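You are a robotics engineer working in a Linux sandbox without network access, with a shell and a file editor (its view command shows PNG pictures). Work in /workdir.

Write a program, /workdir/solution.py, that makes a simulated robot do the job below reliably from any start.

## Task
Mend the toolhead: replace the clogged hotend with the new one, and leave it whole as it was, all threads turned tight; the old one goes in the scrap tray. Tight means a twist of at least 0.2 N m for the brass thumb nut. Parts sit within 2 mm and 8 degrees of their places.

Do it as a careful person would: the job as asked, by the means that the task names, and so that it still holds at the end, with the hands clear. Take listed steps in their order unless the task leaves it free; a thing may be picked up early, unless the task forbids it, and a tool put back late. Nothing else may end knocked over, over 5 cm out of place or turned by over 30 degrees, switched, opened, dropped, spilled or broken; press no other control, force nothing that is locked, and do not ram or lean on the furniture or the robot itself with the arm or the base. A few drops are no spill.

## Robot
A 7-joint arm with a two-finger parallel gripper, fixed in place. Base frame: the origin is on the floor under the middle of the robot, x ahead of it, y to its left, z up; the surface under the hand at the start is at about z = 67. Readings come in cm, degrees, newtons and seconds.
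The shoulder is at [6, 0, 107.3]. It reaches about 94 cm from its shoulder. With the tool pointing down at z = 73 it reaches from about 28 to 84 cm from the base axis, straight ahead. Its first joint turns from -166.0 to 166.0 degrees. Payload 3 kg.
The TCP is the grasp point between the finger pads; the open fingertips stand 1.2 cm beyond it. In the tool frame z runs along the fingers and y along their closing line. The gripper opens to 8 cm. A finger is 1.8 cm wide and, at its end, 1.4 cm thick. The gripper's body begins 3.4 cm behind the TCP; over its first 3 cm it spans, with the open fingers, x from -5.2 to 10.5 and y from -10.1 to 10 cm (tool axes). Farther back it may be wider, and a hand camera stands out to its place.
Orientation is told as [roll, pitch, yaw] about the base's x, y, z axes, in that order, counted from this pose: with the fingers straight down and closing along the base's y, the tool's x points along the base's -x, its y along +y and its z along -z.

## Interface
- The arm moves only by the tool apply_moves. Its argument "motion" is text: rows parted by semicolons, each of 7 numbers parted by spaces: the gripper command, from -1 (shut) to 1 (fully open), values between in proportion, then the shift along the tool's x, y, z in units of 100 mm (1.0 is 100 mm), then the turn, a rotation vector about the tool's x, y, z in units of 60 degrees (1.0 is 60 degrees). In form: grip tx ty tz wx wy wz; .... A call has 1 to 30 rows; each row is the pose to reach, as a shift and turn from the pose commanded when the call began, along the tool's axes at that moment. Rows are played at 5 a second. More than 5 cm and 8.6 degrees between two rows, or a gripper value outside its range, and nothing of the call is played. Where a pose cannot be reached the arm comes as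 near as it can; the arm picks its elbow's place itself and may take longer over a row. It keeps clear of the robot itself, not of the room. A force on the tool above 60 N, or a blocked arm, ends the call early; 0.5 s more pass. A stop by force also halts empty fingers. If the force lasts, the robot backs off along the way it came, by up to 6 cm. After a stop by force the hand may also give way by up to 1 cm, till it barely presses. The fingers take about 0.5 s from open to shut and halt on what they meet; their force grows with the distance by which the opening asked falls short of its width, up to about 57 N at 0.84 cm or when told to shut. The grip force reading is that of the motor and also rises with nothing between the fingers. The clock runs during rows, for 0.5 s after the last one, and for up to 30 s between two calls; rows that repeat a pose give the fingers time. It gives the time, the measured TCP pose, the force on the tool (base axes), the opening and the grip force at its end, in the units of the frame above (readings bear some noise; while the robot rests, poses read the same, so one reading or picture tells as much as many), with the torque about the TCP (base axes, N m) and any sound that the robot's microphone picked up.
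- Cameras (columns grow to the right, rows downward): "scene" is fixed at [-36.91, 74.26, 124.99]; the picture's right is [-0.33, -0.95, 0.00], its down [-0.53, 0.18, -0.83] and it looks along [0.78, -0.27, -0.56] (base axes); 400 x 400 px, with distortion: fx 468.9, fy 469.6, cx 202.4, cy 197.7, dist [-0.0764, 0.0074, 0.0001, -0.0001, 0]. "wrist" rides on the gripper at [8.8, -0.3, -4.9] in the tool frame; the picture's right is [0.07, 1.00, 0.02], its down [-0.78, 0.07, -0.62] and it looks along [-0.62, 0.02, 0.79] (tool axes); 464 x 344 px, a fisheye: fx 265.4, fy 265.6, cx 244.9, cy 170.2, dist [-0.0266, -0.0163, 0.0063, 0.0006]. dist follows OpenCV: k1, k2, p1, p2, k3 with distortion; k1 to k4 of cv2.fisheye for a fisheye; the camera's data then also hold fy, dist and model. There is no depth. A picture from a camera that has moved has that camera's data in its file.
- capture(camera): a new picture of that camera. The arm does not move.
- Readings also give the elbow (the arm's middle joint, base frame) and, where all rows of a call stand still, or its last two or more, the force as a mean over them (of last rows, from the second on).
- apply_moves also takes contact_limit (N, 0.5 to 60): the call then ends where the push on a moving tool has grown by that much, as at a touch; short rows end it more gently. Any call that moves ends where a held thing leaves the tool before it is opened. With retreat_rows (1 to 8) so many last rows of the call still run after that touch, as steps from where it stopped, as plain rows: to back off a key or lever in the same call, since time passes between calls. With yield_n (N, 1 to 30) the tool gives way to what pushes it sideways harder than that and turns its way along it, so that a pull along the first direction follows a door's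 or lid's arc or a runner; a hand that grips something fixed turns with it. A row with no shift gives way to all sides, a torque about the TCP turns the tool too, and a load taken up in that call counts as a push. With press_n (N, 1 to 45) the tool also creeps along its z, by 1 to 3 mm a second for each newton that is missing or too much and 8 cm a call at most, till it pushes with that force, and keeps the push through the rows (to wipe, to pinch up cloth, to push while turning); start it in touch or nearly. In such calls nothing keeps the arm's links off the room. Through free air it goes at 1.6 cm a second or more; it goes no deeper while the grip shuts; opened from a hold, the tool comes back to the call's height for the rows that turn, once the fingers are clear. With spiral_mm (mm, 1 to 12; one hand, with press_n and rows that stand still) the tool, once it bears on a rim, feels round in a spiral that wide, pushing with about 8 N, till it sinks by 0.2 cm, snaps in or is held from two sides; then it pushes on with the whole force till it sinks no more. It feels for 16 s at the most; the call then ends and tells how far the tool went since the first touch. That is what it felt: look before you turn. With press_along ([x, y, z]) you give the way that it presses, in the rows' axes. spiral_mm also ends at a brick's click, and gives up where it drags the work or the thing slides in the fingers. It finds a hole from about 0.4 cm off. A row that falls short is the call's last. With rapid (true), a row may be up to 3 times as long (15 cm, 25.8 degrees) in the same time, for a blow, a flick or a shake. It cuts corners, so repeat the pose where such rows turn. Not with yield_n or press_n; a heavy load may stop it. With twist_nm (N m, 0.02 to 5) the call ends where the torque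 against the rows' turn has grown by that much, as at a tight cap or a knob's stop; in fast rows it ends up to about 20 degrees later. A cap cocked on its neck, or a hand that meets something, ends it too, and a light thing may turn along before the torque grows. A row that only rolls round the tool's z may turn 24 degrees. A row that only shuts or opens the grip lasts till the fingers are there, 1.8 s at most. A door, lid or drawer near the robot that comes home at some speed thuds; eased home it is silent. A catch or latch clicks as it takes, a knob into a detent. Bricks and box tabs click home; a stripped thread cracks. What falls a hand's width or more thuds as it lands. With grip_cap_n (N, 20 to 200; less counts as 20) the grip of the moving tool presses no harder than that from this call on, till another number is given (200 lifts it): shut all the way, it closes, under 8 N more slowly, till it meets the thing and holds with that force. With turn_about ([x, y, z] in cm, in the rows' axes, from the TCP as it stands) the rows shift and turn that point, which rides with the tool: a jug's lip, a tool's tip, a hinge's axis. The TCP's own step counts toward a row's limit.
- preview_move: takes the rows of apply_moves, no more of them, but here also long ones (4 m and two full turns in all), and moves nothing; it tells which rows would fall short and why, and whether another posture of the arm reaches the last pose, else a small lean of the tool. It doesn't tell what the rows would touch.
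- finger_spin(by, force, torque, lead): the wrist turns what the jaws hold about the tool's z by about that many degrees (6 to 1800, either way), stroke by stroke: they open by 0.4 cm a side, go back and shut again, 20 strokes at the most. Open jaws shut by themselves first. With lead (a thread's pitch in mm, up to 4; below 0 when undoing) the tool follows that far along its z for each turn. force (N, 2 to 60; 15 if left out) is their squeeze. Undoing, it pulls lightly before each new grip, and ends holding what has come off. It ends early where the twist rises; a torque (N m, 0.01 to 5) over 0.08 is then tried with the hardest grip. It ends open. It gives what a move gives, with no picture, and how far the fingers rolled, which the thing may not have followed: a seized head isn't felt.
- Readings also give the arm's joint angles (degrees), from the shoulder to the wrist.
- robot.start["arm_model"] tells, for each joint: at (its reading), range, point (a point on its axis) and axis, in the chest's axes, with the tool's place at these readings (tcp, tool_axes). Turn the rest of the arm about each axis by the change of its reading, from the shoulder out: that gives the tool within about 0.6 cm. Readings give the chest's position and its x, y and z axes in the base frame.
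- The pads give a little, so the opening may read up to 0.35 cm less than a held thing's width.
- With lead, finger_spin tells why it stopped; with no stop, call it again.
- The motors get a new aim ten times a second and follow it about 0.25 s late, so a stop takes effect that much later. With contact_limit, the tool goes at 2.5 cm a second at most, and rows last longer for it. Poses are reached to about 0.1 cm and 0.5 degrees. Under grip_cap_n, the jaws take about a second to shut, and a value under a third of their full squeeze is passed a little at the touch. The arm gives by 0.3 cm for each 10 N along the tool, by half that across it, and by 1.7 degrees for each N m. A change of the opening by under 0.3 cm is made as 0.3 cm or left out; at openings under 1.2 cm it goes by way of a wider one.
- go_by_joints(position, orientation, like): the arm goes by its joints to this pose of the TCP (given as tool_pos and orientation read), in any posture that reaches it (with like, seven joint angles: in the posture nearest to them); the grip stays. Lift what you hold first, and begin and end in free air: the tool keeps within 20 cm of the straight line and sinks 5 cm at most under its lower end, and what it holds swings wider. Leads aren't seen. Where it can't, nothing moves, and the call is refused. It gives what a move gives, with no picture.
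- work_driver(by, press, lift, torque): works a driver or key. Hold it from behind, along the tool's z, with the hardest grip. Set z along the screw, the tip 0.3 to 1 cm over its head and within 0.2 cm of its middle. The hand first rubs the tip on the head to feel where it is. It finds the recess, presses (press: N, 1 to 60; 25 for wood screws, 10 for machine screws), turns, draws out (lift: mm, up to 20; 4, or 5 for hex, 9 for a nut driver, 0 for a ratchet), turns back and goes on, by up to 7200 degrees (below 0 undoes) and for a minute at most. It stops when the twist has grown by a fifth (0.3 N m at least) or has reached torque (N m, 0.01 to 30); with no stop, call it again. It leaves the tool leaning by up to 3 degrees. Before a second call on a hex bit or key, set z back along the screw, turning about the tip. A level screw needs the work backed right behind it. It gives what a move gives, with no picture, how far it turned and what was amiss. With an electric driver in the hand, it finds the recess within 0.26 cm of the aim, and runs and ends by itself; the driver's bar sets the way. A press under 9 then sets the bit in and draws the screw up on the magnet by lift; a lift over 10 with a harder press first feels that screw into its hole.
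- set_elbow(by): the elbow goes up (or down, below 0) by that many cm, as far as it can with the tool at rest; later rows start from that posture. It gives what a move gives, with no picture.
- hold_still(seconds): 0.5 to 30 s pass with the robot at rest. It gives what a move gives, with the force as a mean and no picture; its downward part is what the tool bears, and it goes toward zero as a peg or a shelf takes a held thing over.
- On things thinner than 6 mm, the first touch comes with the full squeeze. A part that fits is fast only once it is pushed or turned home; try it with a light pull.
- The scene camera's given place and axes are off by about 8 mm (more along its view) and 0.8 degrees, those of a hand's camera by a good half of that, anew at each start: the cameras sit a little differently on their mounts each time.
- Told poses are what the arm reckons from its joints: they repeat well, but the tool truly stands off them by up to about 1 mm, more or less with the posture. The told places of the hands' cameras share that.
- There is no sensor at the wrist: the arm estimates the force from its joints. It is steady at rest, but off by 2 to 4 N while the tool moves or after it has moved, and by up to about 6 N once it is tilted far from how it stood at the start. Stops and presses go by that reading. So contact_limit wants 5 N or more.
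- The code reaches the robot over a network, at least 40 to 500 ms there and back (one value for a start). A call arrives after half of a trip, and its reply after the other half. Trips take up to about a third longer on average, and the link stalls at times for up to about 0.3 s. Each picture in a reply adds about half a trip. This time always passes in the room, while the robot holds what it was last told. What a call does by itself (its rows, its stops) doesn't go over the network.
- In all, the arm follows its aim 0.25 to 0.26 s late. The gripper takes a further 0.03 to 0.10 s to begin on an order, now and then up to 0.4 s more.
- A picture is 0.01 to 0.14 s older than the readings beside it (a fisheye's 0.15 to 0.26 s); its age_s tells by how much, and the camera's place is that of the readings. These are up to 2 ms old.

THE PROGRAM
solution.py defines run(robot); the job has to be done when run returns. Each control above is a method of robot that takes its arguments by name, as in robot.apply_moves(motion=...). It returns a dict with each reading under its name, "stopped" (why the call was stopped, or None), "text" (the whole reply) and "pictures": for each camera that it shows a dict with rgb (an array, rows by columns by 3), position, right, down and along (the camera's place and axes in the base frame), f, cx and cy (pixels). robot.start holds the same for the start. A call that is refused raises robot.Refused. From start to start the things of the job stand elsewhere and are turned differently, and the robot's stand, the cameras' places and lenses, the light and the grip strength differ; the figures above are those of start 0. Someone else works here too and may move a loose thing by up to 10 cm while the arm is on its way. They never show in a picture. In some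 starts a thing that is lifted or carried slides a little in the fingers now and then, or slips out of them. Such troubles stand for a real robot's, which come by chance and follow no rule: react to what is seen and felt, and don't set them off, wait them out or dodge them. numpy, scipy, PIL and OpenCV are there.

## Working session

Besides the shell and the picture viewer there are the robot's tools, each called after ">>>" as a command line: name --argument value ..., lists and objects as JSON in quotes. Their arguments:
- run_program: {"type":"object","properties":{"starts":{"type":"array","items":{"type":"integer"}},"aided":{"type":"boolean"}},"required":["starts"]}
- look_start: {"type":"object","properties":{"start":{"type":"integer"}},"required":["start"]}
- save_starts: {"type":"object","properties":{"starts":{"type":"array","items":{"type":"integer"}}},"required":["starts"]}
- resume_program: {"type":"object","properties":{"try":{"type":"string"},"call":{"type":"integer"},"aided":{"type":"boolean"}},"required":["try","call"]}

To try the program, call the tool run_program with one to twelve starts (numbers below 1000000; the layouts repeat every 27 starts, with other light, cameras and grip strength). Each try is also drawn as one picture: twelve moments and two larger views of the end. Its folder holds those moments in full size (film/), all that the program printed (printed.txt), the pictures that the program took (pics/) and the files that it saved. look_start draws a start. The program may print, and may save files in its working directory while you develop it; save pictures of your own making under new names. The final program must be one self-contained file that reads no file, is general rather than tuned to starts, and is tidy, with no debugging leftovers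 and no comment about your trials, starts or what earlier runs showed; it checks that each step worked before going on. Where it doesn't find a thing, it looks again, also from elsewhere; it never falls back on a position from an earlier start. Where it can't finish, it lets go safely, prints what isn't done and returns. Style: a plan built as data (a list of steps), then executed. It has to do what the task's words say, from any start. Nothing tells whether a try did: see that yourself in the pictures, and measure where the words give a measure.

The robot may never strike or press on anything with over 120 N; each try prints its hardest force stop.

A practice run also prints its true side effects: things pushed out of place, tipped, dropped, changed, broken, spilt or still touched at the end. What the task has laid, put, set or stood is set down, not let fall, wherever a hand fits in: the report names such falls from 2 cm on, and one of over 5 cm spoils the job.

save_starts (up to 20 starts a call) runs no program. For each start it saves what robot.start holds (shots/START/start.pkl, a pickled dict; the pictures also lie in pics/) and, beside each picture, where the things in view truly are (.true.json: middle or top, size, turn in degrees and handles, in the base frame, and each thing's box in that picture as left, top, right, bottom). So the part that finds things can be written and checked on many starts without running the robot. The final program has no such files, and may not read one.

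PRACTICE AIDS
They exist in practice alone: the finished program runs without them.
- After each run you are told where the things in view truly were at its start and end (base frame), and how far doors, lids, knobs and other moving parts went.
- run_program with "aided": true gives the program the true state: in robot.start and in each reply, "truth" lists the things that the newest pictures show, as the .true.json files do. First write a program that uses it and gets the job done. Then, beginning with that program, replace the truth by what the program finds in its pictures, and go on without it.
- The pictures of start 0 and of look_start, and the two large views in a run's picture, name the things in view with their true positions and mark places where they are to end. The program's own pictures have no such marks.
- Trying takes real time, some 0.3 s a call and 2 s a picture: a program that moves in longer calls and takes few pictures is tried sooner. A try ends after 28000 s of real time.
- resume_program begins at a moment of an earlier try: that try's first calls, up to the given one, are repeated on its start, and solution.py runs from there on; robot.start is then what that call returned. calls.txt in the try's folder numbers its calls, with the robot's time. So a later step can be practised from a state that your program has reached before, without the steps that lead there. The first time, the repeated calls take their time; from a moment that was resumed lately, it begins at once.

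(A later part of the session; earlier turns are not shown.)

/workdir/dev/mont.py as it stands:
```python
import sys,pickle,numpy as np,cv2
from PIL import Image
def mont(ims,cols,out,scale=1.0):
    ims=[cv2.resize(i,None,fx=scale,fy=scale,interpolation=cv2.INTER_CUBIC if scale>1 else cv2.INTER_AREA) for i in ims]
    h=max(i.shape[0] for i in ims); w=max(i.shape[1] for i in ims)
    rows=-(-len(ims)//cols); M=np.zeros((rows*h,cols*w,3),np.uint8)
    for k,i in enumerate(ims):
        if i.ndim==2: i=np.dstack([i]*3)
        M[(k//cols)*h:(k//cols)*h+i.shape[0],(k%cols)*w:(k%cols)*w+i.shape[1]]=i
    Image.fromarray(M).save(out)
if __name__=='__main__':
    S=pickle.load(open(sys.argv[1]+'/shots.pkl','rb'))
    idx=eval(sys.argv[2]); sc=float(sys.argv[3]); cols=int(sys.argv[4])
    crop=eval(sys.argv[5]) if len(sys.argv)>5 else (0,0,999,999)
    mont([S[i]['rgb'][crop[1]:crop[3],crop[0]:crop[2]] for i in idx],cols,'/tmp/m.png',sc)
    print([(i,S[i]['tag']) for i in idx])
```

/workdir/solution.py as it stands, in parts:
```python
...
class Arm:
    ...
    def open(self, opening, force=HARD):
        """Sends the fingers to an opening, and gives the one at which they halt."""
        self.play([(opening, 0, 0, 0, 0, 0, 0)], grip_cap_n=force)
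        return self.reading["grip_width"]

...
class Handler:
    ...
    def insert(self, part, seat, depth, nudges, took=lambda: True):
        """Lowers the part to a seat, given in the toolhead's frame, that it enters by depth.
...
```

View /tmp/m.png

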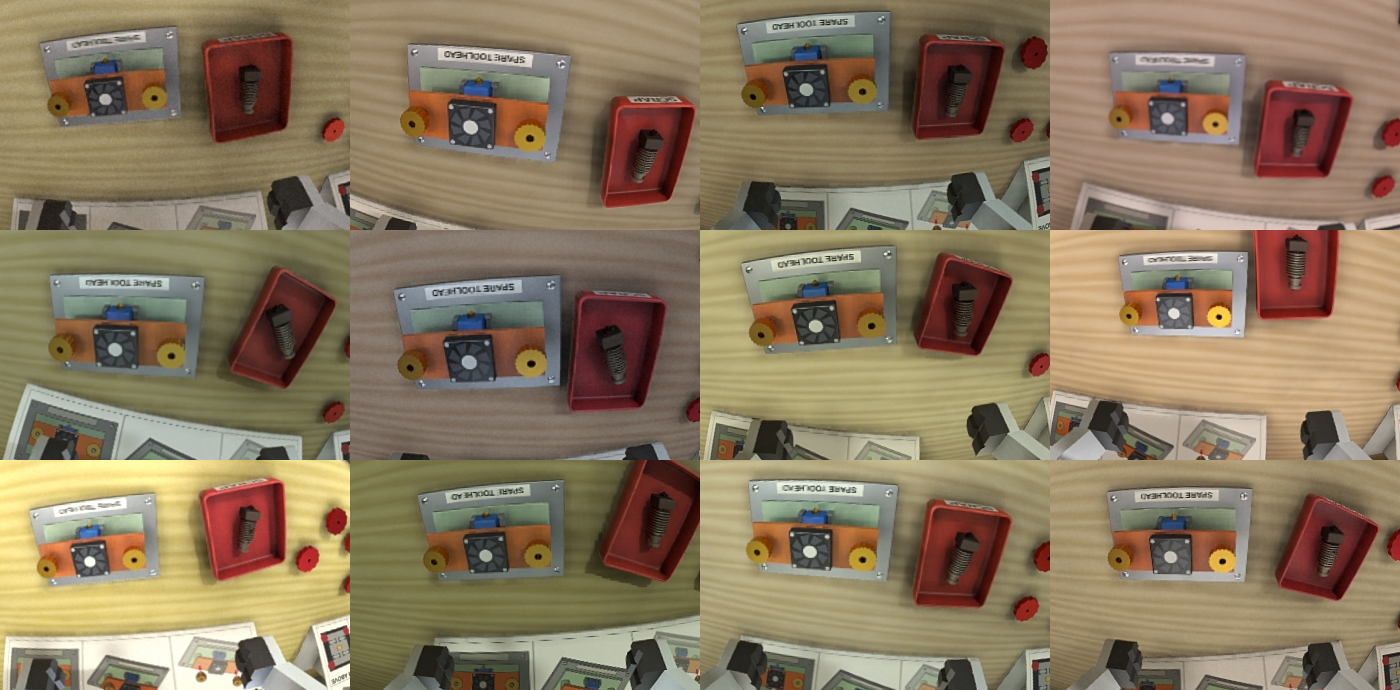

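>>> run_program --starts '[587,588,589,590,591,592,593,594,595,596,597,598]'

```text
start 587: the program ran to its end; ended at 952 s after 506 calls; force stops 0; side effects: none; picture: runs/041_start587/film.png
truly, at the start (base frame, cm): new hotend middle [42.8, 60.4, 75.0], turned -124.0 degrees; fan shroud middle [30.5, 59.6, 78.3], turned -47.0 degrees; brass thumb nut middle [27.2, 63.2, 78.9], turned -47.0 degrees; brass thumb nut middle [33.8, 56.1, 78.9], turned -47.0 degrees; clogged hotend middle [30.5, 59.6, 76.3], turned -47.0 degrees; scrap tray top [17.5, 71.7, 74.3], turned -37.0 degrees; scrap tray middle [17.5, 71.7, 75.3], turned -37.0 degrees; linear bearing middle [0.3, 72.0, 75.1], turned -36.0 degrees; linear bearing middle [3.0, 75.6, 75.1], turned -36.0 degrees; bearing rest middle [-1.5, 76.0, 74.2], turned -36.0 degrees
truly, at the end (base frame, cm): new hotend middle [30.5, 59.5, 76.3], turned -47.0 degrees; fan shroud middle [30.6, 59.7, 78.3], turned -47.0 degrees; brass thumb nut middle [27.2, 63.2, 78.9], turned -6.0 degrees; brass thumb nut middle [33.8, 56.1, 78.9], turned 12.0 degrees; clogged hotend middle [17.5, 71.8, 75.4], turned -50.0 degrees; scrap tray top [17.5, 71.9, 74.3], turned -37.0 degrees; scrap tray middle [17.5, 71.9, 75.3], turned -37.0 degrees; linear bearing middle [3.0, 75.6, 75.1], turned -36.0 degrees; linear bearing middle [0.3, 72.0, 75.1], turned -36.0 degrees; toolhead leaflet middle [55.8, 73.2, 88.4], turned -41.0 degrees; levelling wheel middle [9.9, 84.9, 74.8], turned -101.0 degrees; bearing rest middle [-1.5, 76.0, 74.2], turned -36.0 degrees; linear bearing middle [-3.2, 80.2, 75.1], turned -36.0 degrees; linear bearing middle [-5.9, 76.5, 75.1], turned -36.0 degrees; levelling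 wheel middle [13.7, 95.8, 74.8], turned -70.0 degrees; levelling wheel middle [-1.5, 91.0, 74.8], turned -35.0 degrees
start the right nut: the right nut has slipped out of the fingers
The right nut is tightened to about 0.55 N m.
The left nut is tightened to about 0.54 N m.
The toolhead is mended.

start 588: the program ran to its end; ended at 781 s after 423 calls; force stops 0; side effects: none; picture: runs/041_start588/film.png
truly, at the start (base frame, cm): new hotend middle [24.3, 55.1, 68.1], turned -40.0 degrees; fan shroud middle [20.4, 69.7, 71.5], turned -46.0 degrees; brass thumb nut middle [16.9, 73.3, 72.2], turned -46.0 degrees; brass thumb nut middle [24.0, 66.0, 72.3], turned -163.0 degrees; clogged hotend middle [20.4, 69.6, 69.5], turned -46.0 degrees; scrap tray top [3.9, 75.3, 67.3], turned 136.0 degrees
truly, at the end (base frame, cm): new hotend middle [20.4, 69.6, 69.5], turned -46.0 degrees; fan shroud middle [20.4, 69.7, 71.5], turned -46.0 degrees; brass thumb nut middle [16.9, 73.3, 72.2], turned -79.0 degrees; brass thumb nut middle [24.0, 66.0, 72.2], turned -29.0 degrees; clogged hotend middle [3.8, 75.4, 68.5], turned -50.0 degrees; scrap tray top [3.9, 75.3, 67.3], turned 136.0 degrees; scrap tray middle [3.9, 75.3, 68.3], turned 136.0 degrees; toolhead leaflet middle [31.5, 87.0, 79.2], turned -35.0 degrees; linear bearing middle [-7.2, 81.0, 68.0], turned -74.0 degrees; linear bearing middle [-11.3, 79.9, 68.0], turned -74.0 degrees; levelling wheel middle [5.4, 98.0, 67.7], turned -36.0 degrees; bearing rest middle [-10.3, 84.0, 67.3], turned -74.0 degrees; linear bearing middle [-9.2, 88.2, 68.0], turned -74.0 degrees; levelling wheel middle [-1.9, 96.9, 67.7], turned 1.0 degrees; linear bearing middle [-13.3, 87.0,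 68.0], turned -74.0 degrees; levelling wheel middle [-9.2, 96.6, 67.7], turned -58.0 degrees
The right nut is tightened to about 0.45 N m.
The left nut is tightened to about 0.38 N m.
The toolhead is mended.

start 589: the program ran to its end; ended at 685 s after 365 calls; force stops 0; side effects: none; picture: runs/041_start589/film.png
truly, at the start (base frame, cm): new hotend middle [21.1, 56.1, 75.0], turned 43.0 degrees; fan shroud middle [20.1, 70.2, 78.6], turned -46.0 degrees; brass thumb nut middle [16.4, 74.0, 79.3], turned -46.0 degrees; brass thumb nut middle [23.8, 66.4, 79.4], turned -96.0 degrees; clogged hotend middle [20.1, 70.1, 76.5], turned -46.0 degrees; scrap tray top [6.4, 83.2, 74.2], turned -33.0 degrees
truly, at the end (base frame, cm): new hotend middle [20.1, 70.2, 76.5], turned -46.0 degrees; fan shroud middle [20.1, 70.3, 78.6], turned -46.0 degrees; brass thumb nut middle [16.4, 74.0, 79.3], turned -36.0 degrees; brass thumb nut middle [23.8, 66.4, 79.3], turned 45.0 degrees; clogged hotend middle [6.2, 83.3, 75.4], turned -41.0 degrees; scrap tray top [6.3, 83.3, 74.2], turned -33.0 degrees; scrap tray middle [6.3, 83.3, 75.2], turned -33.0 degrees; toolhead leaflet middle [40.3, 86.5, 88.3], turned -26.0 degrees; levelling wheel middle [-5.3, 93.7, 74.8], turned -9.0 degrees; linear bearing middle [-15.0, 90.3, 75.1], turned -39.0 degrees; levelling wheel middle [2.1, 105.1, 74.8], turned -70.0 degrees; linear bearing middle [-17.9, 86.9, 75.1], turned -39.0 degrees; bearing rest middle [-19.5, 91.1, 74.2], turned -39.0 degrees; levelling wheel middle [-13.1, 100.5, 74.8], turned -96.0 degrees
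The right nut is tightened to about 0.60 N m.
The left nut is tightened to about 0.54 N m.
The toolhead is mended.

start 590: the program ran to its end; ended at 867 s after 457 calls; force stops 0; side effects: none; picture: runs/041_start590/film.png
truly, at the start (base frame, cm): new hotend middle [34.0, 43.5, 65.5], turned 156.0 degrees; fan shroud middle [24.5, 54.8, 68.5], turned -48.0 degrees; brass thumb nut middle [21.6, 58.1, 69.3], turned -37.0 degrees; brass thumb nut middle [27.5, 51.5, 69.2], turned 66.0 degrees; clogged hotend middle [24.5, 54.8, 66.7], turned -48.0 degrees; scrap tray top [12.6, 69.1, 64.8], turned -42.0 degrees; red t-shirt middle [62.4, 15.2, 64.7], its own corners (two of the hem, then the upper outer ends) [[57.5, -7.8, 64.7], [39.0, 13.0, 64.8], [55.2, 37.4, 64.8], [83.6, 5.6, 64.8]], the middle of its top edge [74.8, 26.4, 64.6], 100% lying open
truly, at the end (base frame, cm): new hotend middle [24.5, 54.8, 66.7], turned -49.0 degrees; fan shroud middle [24.6, 54.8, 68.5], turned -48.0 degrees; brass thumb nut middle [21.6, 58.1, 69.1], turned -98.0 degrees; brass thumb nut middle [27.5, 51.5, 69.1], turned -91.0 degrees; clogged hotend middle [12.6, 69.0, 65.8], turned -50.0 degrees; scrap tray top [12.6, 69.2, 64.8], turned -42.0 degrees; scrap tray middle [12.6, 69.2, 65.7], turned -42.0 degrees; toolhead leaflet middle [36.3, 79.7, 76.6], turned -66.0 degrees; levelling wheel middle [1.3, 76.7, 65.2], turned -94.0 degrees; levelling wheel middle [10.6, 86.5, 65.2], turned -40.0 degrees; linear bearing middle [-9.3, 74.1, 65.5], turned -1.0 degrees; levelling wheel middle [-3.9, 83.9, 65.2], turned -44.0 degrees; linear bearing middle [-9.2, 78.5, 65.5], turned -1.0 degrees; levelling wheel middle [5.2, 90.9, 65.2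], turned -71.0 degrees; bearing rest middle [-13.0, 76.3, 64.8], turned -1.0 degrees; linear bearing middle [-16.9, 74.2, 65.5], turned -1.0 degrees
The right nut is tightened to about 0.46 N m.
The left nut is tightened to about 0.49 N m.
The toolhead is mended.

start 591: the program ran to its end; ended at 793 s after 419 calls; force stops 0; side effects: none; picture: runs/041_start591/film.png
truly, at the start (base frame, cm): new hotend middle [39.8, 60.0, 76.5], turned 114.0 degrees; fan shroud middle [23.0, 66.3, 80.0], turned -47.0 degrees; brass thumb nut middle [19.5, 70.0, 80.7], turned -47.0 degrees; brass thumb nut middle [26.5, 62.6, 80.7], turned -47.0 degrees; clogged hotend middle [23.0, 66.3, 78.0], turned -47.0 degrees; scrap tray top [16.1, 81.1, 75.8], turned 139.0 degrees; red t-shirt middle [62.8, 26.8, 75.6], its own corners (two of the hem, then the upper outer ends) [[57.8, 0.0, 75.6], [35.7, 23.6, 75.6], [53.8, 52.3, 75.7], [87.7, 16.2, 75.7]], the middle of its top edge [76.9, 40.0, 75.6], 100% lying open
truly, at the end (base frame, cm): new hotend middle [23.0, 66.3, 78.0], turned -47.0 degrees; fan shroud middle [23.1, 66.4, 80.0], turned -47.0 degrees; brass thumb nut middle [19.5, 70.0, 80.7], turned 36.0 degrees; brass thumb nut middle [26.5, 62.6, 80.7], turned 37.0 degrees; clogged hotend middle [15.7, 81.3, 77.0], turned -29.0 degrees; scrap tray top [16.1, 81.1, 75.8], turned 139.0 degrees; scrap tray middle [16.1, 81.1, 76.9], turned 139.0 degrees; toolhead leaflet middle [40.1, 84.9, 90.2], turned -48.0 degrees; levelling wheel middle [2.1, 88.7, 76.3], turned -85.0 degrees; levelling wheel middle [8.4, 94.7, 76.3], turned -45.0 degrees; linear bearing middle [-7.8, 81.9, 76.7], turned -30.0 degrees; linear bearing middle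 [-10.4, 77.5, 76.7], turned -30.0 degrees; levelling wheel middle [-2.8, 95.1, 76.3], turned -14.0 degrees; bearing rest middle [-13.0, 81.9, 75.8], turned -30.0 degrees; linear bearing middle [-15.6, 86.4, 76.7], turned -30.0 degrees; linear bearing middle [-18.2, 81.9, 76.7], turned -30.0 degrees
The right nut is tightened to about 0.41 N m.
The left nut is tightened to about 0.53 N m.
The toolhead is mended.

start 592: the program ran to its end; ended at 740 s after 424 calls; force stops 0; side effects: none; picture: runs/041_start592/film.png
truly, at the start (base frame, cm): new hotend middle [18.5, 42.9, 67.7], turned -75.0 degrees; fan shroud middle [16.1, 64.3, 70.7], turned -39.0 degrees; brass thumb nut middle [12.7, 67.1, 71.2], turned -39.0 degrees; brass thumb nut middle [19.5, 61.6, 71.2], turned -39.0 degrees; clogged hotend middle [16.1, 64.3, 68.9], turned -39.0 degrees; scrap tray top [4.6, 74.2, 67.1], turned -39.0 degrees
truly, at the end (base frame, cm): new hotend middle [16.1, 64.3, 68.9], turned -39.0 degrees; fan shroud middle [16.1, 64.3, 70.7], turned -39.0 degrees; brass thumb nut middle [12.7, 67.1, 71.2], turned -28.0 degrees; brass thumb nut middle [19.5, 61.6, 71.2], turned -24.0 degrees; clogged hotend middle [4.6, 74.2, 68.0], turned -40.0 degrees; scrap tray top [4.6, 74.4, 67.1], turned -39.0 degrees; scrap tray middle [4.6, 74.4, 68.0], turned -39.0 degrees; toolhead leaflet middle [28.7, 82.4, 79.2], turned -38.0 degrees; levelling wheel middle [-3.4, 83.5, 67.5], turned 9.0 degrees; linear bearing middle [-15.8, 75.9, 67.8], turned -26.0 degrees; linear bearing middle [-17.5, 72.4, 67.8], turned -26.0 degrees; levelling wheel middle [-13.3, 85.1, 67.5], turned -91.0 degrees; bearing rest middle [-19.9, 75.7, 67.0], turned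 -26.0 degrees; levelling wheel middle [-2.4, 96.1, 67.5], turned -77.0 degrees; linear bearing middle [-22.3, 79.1, 67.8], turned -26.0 degrees; linear bearing middle [-24.0, 75.5, 67.8], turned -26.0 degrees
The right nut is tightened to about 0.33 N m.
The left nut is tightened to about 0.41 N m.
The toolhead is mended.

start 593: the program ran to its end; ended at 874 s after 417 calls; force stops 0; side effects: none; picture: runs/041_start593/film.png
truly, at the start (base frame, cm): new hotend middle [45.2, 51.4, 78.1], turned 34.0 degrees; fan shroud middle [33.1, 64.9, 81.7], turned -50.0 degrees; brass thumb nut middle [29.7, 69.0, 82.5], turned -144.0 degrees; brass thumb nut middle [36.4, 60.9, 82.4], turned 55.0 degrees; clogged hotend middle [33.0, 64.9, 79.6], turned -50.0 degrees; scrap tray top [22.8, 80.0, 77.3], turned -63.0 degrees
truly, at the end (base frame, cm): new hotend middle [33.0, 64.9, 79.6], turned -50.0 degrees; fan shroud middle [33.1, 65.0, 81.7], turned -50.0 degrees; brass thumb nut middle [29.7, 69.0, 82.4], turned -52.0 degrees; brass thumb nut middle [36.4, 60.9, 82.4], turned -72.0 degrees; clogged hotend middle [22.9, 80.1, 78.5], turned -52.0 degrees; scrap tray top [22.8, 80.0, 77.3], turned -63.0 degrees; scrap tray middle [22.8, 80.0, 78.3], turned -63.0 degrees; toolhead leaflet middle [52.4, 80.1, 91.2], turned -57.0 degrees; levelling wheel middle [14.6, 88.1, 77.7], turned -82.0 degrees; linear bearing middle [3.0, 80.2, 78.0], turned -26.0 degrees; linear bearing middle [5.2, 84.7, 78.0], turned -26.0 degrees; levelling wheel middle [18.8, 96.6, 77.7], turned -49.0 degrees; bearing rest middle [0.3, 84.4, 77.3], turned -26.0 degrees; levelling wheel middle [10.7, 98.6, 77.7], turned -61.0 degrees; linear bearing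 middle [-4.7, 84.0, 78.0], turned -26.0 degrees; linear bearing middle [-2.5, 88.5, 78.0], turned -26.0 degrees
The right nut is tightened to about 0.57 N m.
The left nut is tightened to about 0.43 N m.
The toolhead is mended.

start 594: the program ran to its end; ended at 842 s after 438 calls; force stops 0; side effects: none; picture: runs/041_start594/film.png
truly, at the start (base frame, cm): new hotend middle [43.4, 47.6, 68.0], turned 121.0 degrees; fan shroud middle [28.5, 55.4, 71.0], turned -51.0 degrees; brass thumb nut middle [25.7, 58.7, 71.6], turned -51.0 degrees; brass thumb nut middle [31.2, 52.0, 71.6], turned -38.0 degrees; clogged hotend middle [28.4, 55.3, 69.2], turned -51.0 degrees; scrap tray top [18.1, 67.2, 67.4], turned -33.0 degrees; scrap tray middle [18.1, 67.2, 68.4], turned -33.0 degrees; linear bearing middle [1.0, 70.8, 68.1], turned -6.0 degrees; linear bearing middle [-6.3, 71.6, 68.1], turned -6.0 degrees
truly, at the end (base frame, cm): new hotend middle [28.5, 55.4, 69.2], turned -51.0 degrees; fan shroud middle [28.4, 55.4, 71.0], turned -51.0 degrees; brass thumb nut middle [25.7, 58.7, 71.6], turned -27.0 degrees; brass thumb nut middle [31.2, 52.0, 71.6], turned -91.0 degrees; clogged hotend middle [18.2, 67.4, 68.4], turned -50.0 degrees; scrap tray top [18.1, 67.2, 67.4], turned -33.0 degrees; scrap tray middle [18.1, 67.2, 68.4], turned -33.0 degrees; levelling wheel middle [11.6, 76.5, 67.9], turned -19.0 degrees; toolhead leaflet middle [50.5, 68.0, 80.1], turned -54.0 degrees; linear bearing middle [1.0, 70.8, 68.1], turned -6.0 degrees; linear bearing middle [1.4, 75.0, 68.1], turned -6.0 degrees; levelling wheel middle [15.5, 85.7, 67.9], turned -97.0 degrees; levelling wheel middle [3.4, 80.8, 67.9], turned -27.0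 degrees; bearing rest middle [-2.5, 73.3, 67.4], turned -6.0 degrees; linear bearing middle [-6.3, 71.6, 68.1], turned -6.0 degrees; linear bearing middle [-5.9, 75.8, 68.1], turned -6.0 degrees
The right nut is tightened to about 0.51 N m.
The left nut is tightened to about 0.51 N m.
The toolhead is mended.

start 595: the program ran to its end; ended at 814 s after 465 calls; force stops 0; side effects: none; picture: runs/041_start595/film.png
truly, at the start (base frame, cm): new hotend middle [11.9, 51.4, 69.1], turned -130.0 degrees; fan shroud middle [25.8, 59.7, 72.5], turned -47.0 degrees; brass thumb nut middle [22.5, 63.2, 73.1], turned -47.0 degrees; brass thumb nut middle [29.1, 56.1, 73.1], turned 71.0 degrees; clogged hotend middle [25.8, 59.6, 70.5], turned -47.0 degrees; scrap tray top [13.7, 69.7, 68.4], turned -48.0 degrees; red t-shirt middle [62.8, 23.2, 68.3], its own corners (two of the hem, then the upper outer ends) [[58.4, -1.1, 68.2], [38.3, 20.2, 68.3], [54.6, 46.2, 68.3], [85.3, 13.6, 68.3]], the middle of its top edge [75.5, 35.2, 68.2], 100% lying open
truly, at the end (base frame, cm): new hotend middle [25.8, 59.7, 70.5], turned -46.0 degrees; fan shroud middle [25.8, 59.7, 72.5], turned -47.0 degrees; brass thumb nut middle [22.5, 63.2, 73.1], turned -48.0 degrees; brass thumb nut middle [29.1, 56.1, 73.1], turned 92.0 degrees; clogged hotend middle [13.6, 69.5, 69.5], turned -50.0 degrees; scrap tray top [13.7, 69.7, 68.4], turned -48.0 degrees; scrap tray middle [13.7, 69.7, 69.4], turned -48.0 degrees; toolhead leaflet middle [42.2, 74.2, 81.5], turned -54.0 degrees; levelling wheel middle [5.2, 77.4, 68.8], turned -27.0 degrees; levelling wheel middle [11.5, 83.7, 68.8], turned -65.0 degrees; linear bearing middle [-4.3, 73.8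, 69.2], turned -2.0 degrees; linear bearing middle [-4.1, 78.2, 69.2], turned -2.0 degrees; levelling wheel middle [1.0, 84.9, 68.8], turned 8.0 degrees; bearing rest middle [-8.1, 76.2, 68.4], turned -2.0 degrees; linear bearing middle [-12.1, 74.1, 69.2], turned -2.0 degrees; linear bearing middle [-11.9, 78.5, 69.2], turned -2.0 degrees
The right nut is tightened to about 0.34 N m.
The left nut is tightened to about 0.40 N m.
The toolhead is mended.

start 596: the program ran to its end; ended at 741 s after 378 calls; force stops 0; side effects: none; picture: runs/041_start596/film.png
truly, at the start (base frame, cm): new hotend middle [29.7, 66.5, 68.3], turned -89.0 degrees; fan shroud middle [19.0, 72.9, 71.6], turned -43.0 degrees; brass thumb nut middle [15.6, 76.1, 72.2], turned 177.0 degrees; brass thumb nut middle [22.5, 69.6, 72.2], turned 91.0 degrees; clogged hotend middle [19.0, 72.8, 69.7], turned -43.0 degrees; scrap tray top [8.7, 83.3, 67.6], turned -40.0 degrees; scrap tray middle [8.7, 83.3, 68.6], turned -40.0 degrees
truly, at the end (base frame, cm): new hotend middle [19.0, 72.8, 69.7], turned -43.0 degrees; fan shroud middle [19.0, 72.8, 71.6], turned -43.0 degrees; brass thumb nut middle [15.6, 76.1, 72.2], turned -9.0 degrees; brass thumb nut middle [22.5, 69.6, 72.2], turned -81.0 degrees; clogged hotend middle [8.9, 83.1, 68.7], turned -16.0 degrees; scrap tray top [8.7, 83.3, 67.6], turned -40.0 degrees; scrap tray middle [8.7, 83.3, 68.6], turned -40.0 degrees; levelling wheel middle [0.6, 90.1, 68.1], turned -86.0 degrees; toolhead leaflet middle [44.5, 85.3, 80.0], turned -42.0 degrees; linear bearing middle [-13.3, 84.4, 68.4], turned -8.0 degrees; levelling wheel middle [-1.1, 101.0, 68.1], turned -40.0 degrees; linear bearing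 middle [-12.6, 89.1, 68.4], turned -8.0 degrees; levelling wheel middle [-10.5, 97.9, 68.1], turned -40.0 degrees; bearing rest middle [-16.9, 87.3, 67.6], turned -8.0 degrees; levelling wheel middle [1.2, 107.7, 68.1], turned -64.0 degrees; linear bearing middle [-21.1, 85.6, 68.4], turned -8.0 degrees
The right nut is tightened to about 0.54 N m.
The left nut is tightened to about 0.58 N m.
The toolhead is mended.

start 597: the program ran to its end; ended at 747 s after 376 calls; force stops 0; side effects: none; picture: runs/041_start597/film.png
truly, at the start (base frame, cm): new hotend middle [5.3, 55.1, 74.3], turned -72.0 degrees; fan shroud middle [17.9, 67.4, 77.9], turned -42.0 degrees; brass thumb nut middle [14.0, 70.9, 78.7], turned 139.0 degrees; brass thumb nut middle [21.8, 63.9, 78.8], turned -3.0 degrees; clogged hotend middle [17.9, 67.3, 75.8], turned -42.0 degrees; scrap tray top [4.0, 78.1, 73.5], turned -41.0 degrees
truly, at the end (base frame, cm): new hotend middle [17.9, 67.3, 75.8], turned -42.0 degrees; fan shroud middle [17.9, 67.4, 77.9], turned -42.0 degrees; brass thumb nut middle [14.0, 70.9, 78.6], turned -139.0 degrees; brass thumb nut middle [21.8, 63.9, 78.6], turned -28.0 degrees; clogged hotend middle [4.0, 78.1, 74.7], turned -40.0 degrees; scrap tray top [4.0, 78.3, 73.5], turned -41.0 degrees; scrap tray middle [4.0, 78.3, 74.5], turned -41.0 degrees; toolhead leaflet middle [27.7, 97.9, 86.3], turned -40.0 degrees; linear bearing middle [-14.3, 82.5, 74.3], turned -40.0 degrees; levelling wheel middle [-9.6, 89.9, 74.0], turned -67.0 degrees; linear bearing middle [-17.4, 78.7, 74.3], turned -40.0 degrees; bearing rest middle [-19.1, 83.3, 73.5], turned -40.0 degrees; levelling wheel middle [-8.1, 100.3, 74.0],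 turned -46.0 degrees; linear bearing middle [-20.8, 87.8, 74.3], turned -40.0 degrees; linear bearing middle [-23.9, 84.1, 74.3], turned -40.0 degrees
The right nut is tightened to about 0.54 N m.
The left nut is tightened to about 0.62 N m.
The toolhead is mended.

start 598: the program ran to its end; ended at 781 s after 461 calls; force stops 0; side effects: none; picture: runs/041_start598/film.png
truly, at the start (base frame, cm): new hotend middle [26.3, 76.5, 71.1], turned 75.0 degrees; fan shroud middle [21.6, 70.5, 74.3], turned -41.0 degrees; brass thumb nut middle [18.1, 73.7, 75.0], turned 125.0 degrees; brass thumb nut middle [25.2, 67.4, 75.1], turned 125.0 degrees; clogged hotend middle [21.6, 70.5, 72.4], turned -41.0 degrees; scrap tray top [11.3, 79.5, 70.4], turned -42.0 degrees
truly, at the end (base frame, cm): new hotend middle [21.6, 70.4, 72.4], turned -41.0 degrees; fan shroud middle [21.6, 70.6, 74.3], turned -42.0 degrees; brass thumb nut middle [18.1, 73.7, 75.0], turned -96.0 degrees; brass thumb nut middle [25.2, 67.4, 75.0], turned 51.0 degrees; clogged hotend middle [11.2, 79.5, 71.4], turned -41.0 degrees; scrap tray top [11.3, 79.7, 70.4], turned -42.0 degrees; scrap tray middle [11.3, 79.7, 71.3], turned -42.0 degrees; toolhead leaflet middle [41.7, 88.7, 83.0], turned -59.0 degrees; levelling wheel middle [-1.3, 90.2, 70.8], turned -64.0 degrees; linear bearing middle [-7.3, 85.5, 71.1], turned -60.0 degrees; linear bearing middle [-11.3, 83.2, 71.1], turned -60.0 degrees; levelling wheel middle [4.0, 102.0, 70.8], turned -55.0 degrees; bearing rest middle [-11.4, 87.9, 70.3], turned -60.0 degrees; levelling wheel middle [-4.9, 97.4, 70.8], turned -79.0 degrees; linear bearing middle [-11.4, 92.5, 71.1], turned -60.0 degrees;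 linear bearing middle [-15.4, 90.2, 71.1], turned -60.0 degrees
The right nut is tightened to about 0.45 N m.
The left nut is tightened to about 0.40 N m.
The toolhead is mended.
```

```bash
cd /workdir; md5sum solution.py; cmp solution.py runs/041_start587/solution.py && echo same; python - <<'E'
import sys,glob; sys.path.insert(0,'dev')
from mont import mont; import numpy as np; from PIL import Image
ims=[]
for s in range(587,599):
    f=sorted(glob.glob(f'runs/041_start{s}/pics/*wrist*.png'))
    ims.append(np.array(Image.open(f[-1]).convert('RGB'))[60:290,60:410] if f else np.array(Image.open(f'runs/041_start{s}/film.png').convert('RGB'))[660:930,760:1180])
mont(ims,4,'/tmp/m.png')
E
cat runs/04[01]_start*/printed.txt | grep -o 'about [0-9.]*' | sort | sed -n '1p;$p'; grep -vE 'tightened|mended' runs/04[01]_start*/printed.txt
```

```text
bb2add8b6d13dbf8e232f859fe045d7d  solution.py
same
about 0.33
about 0.72
runs/040_start576/printed.txt:fit the new hotend: the new hotend is no longer where it was
runs/040_start581/printed.txt:start the right nut: the right nut has slipped out of the fingers
runs/040_start584/printed.txt:put the shroud back: the shroud is no longer where it was
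runs/040_start586/printed.txt:start the right nut: the right nut has slipped out of the fingers
runs/040_start586/printed.txt:start the right nut: the right nut has slipped out of the fingers
runs/041_start587/printed.txt:start the right nut: the right nut has slipped out of the fingers
```

View /tmp/m.png

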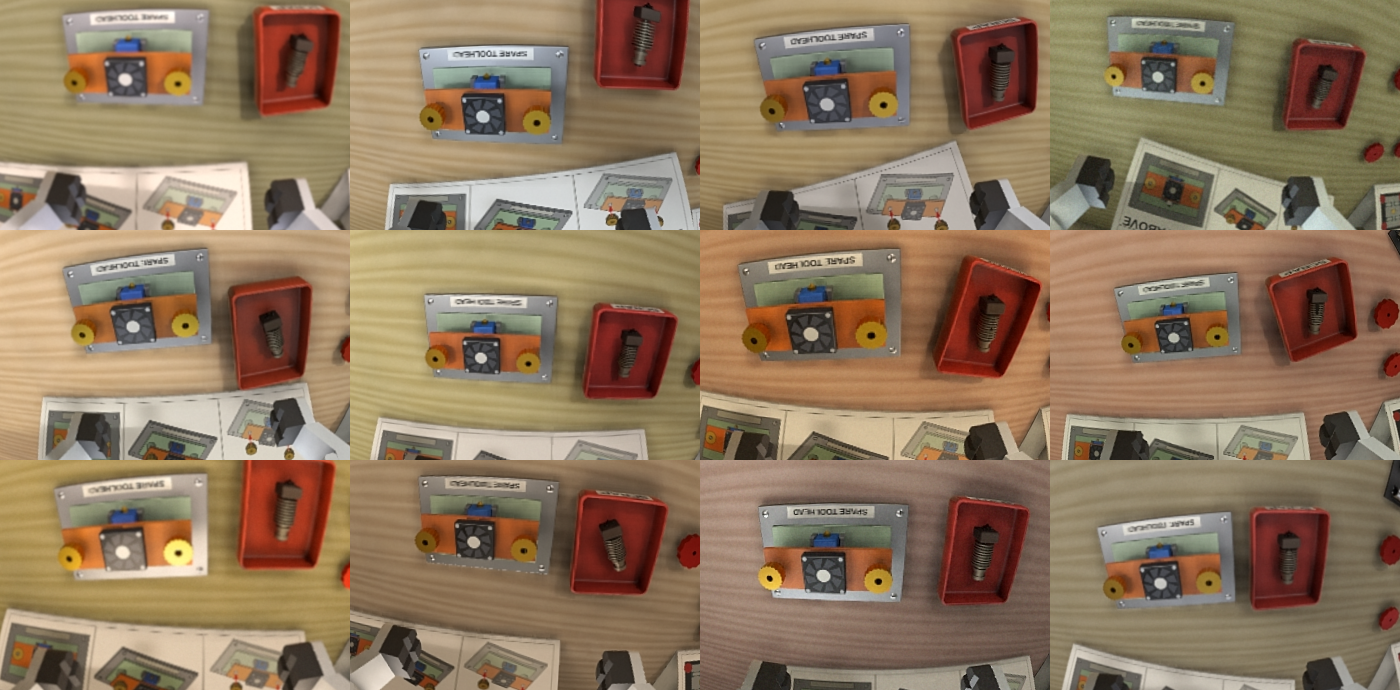

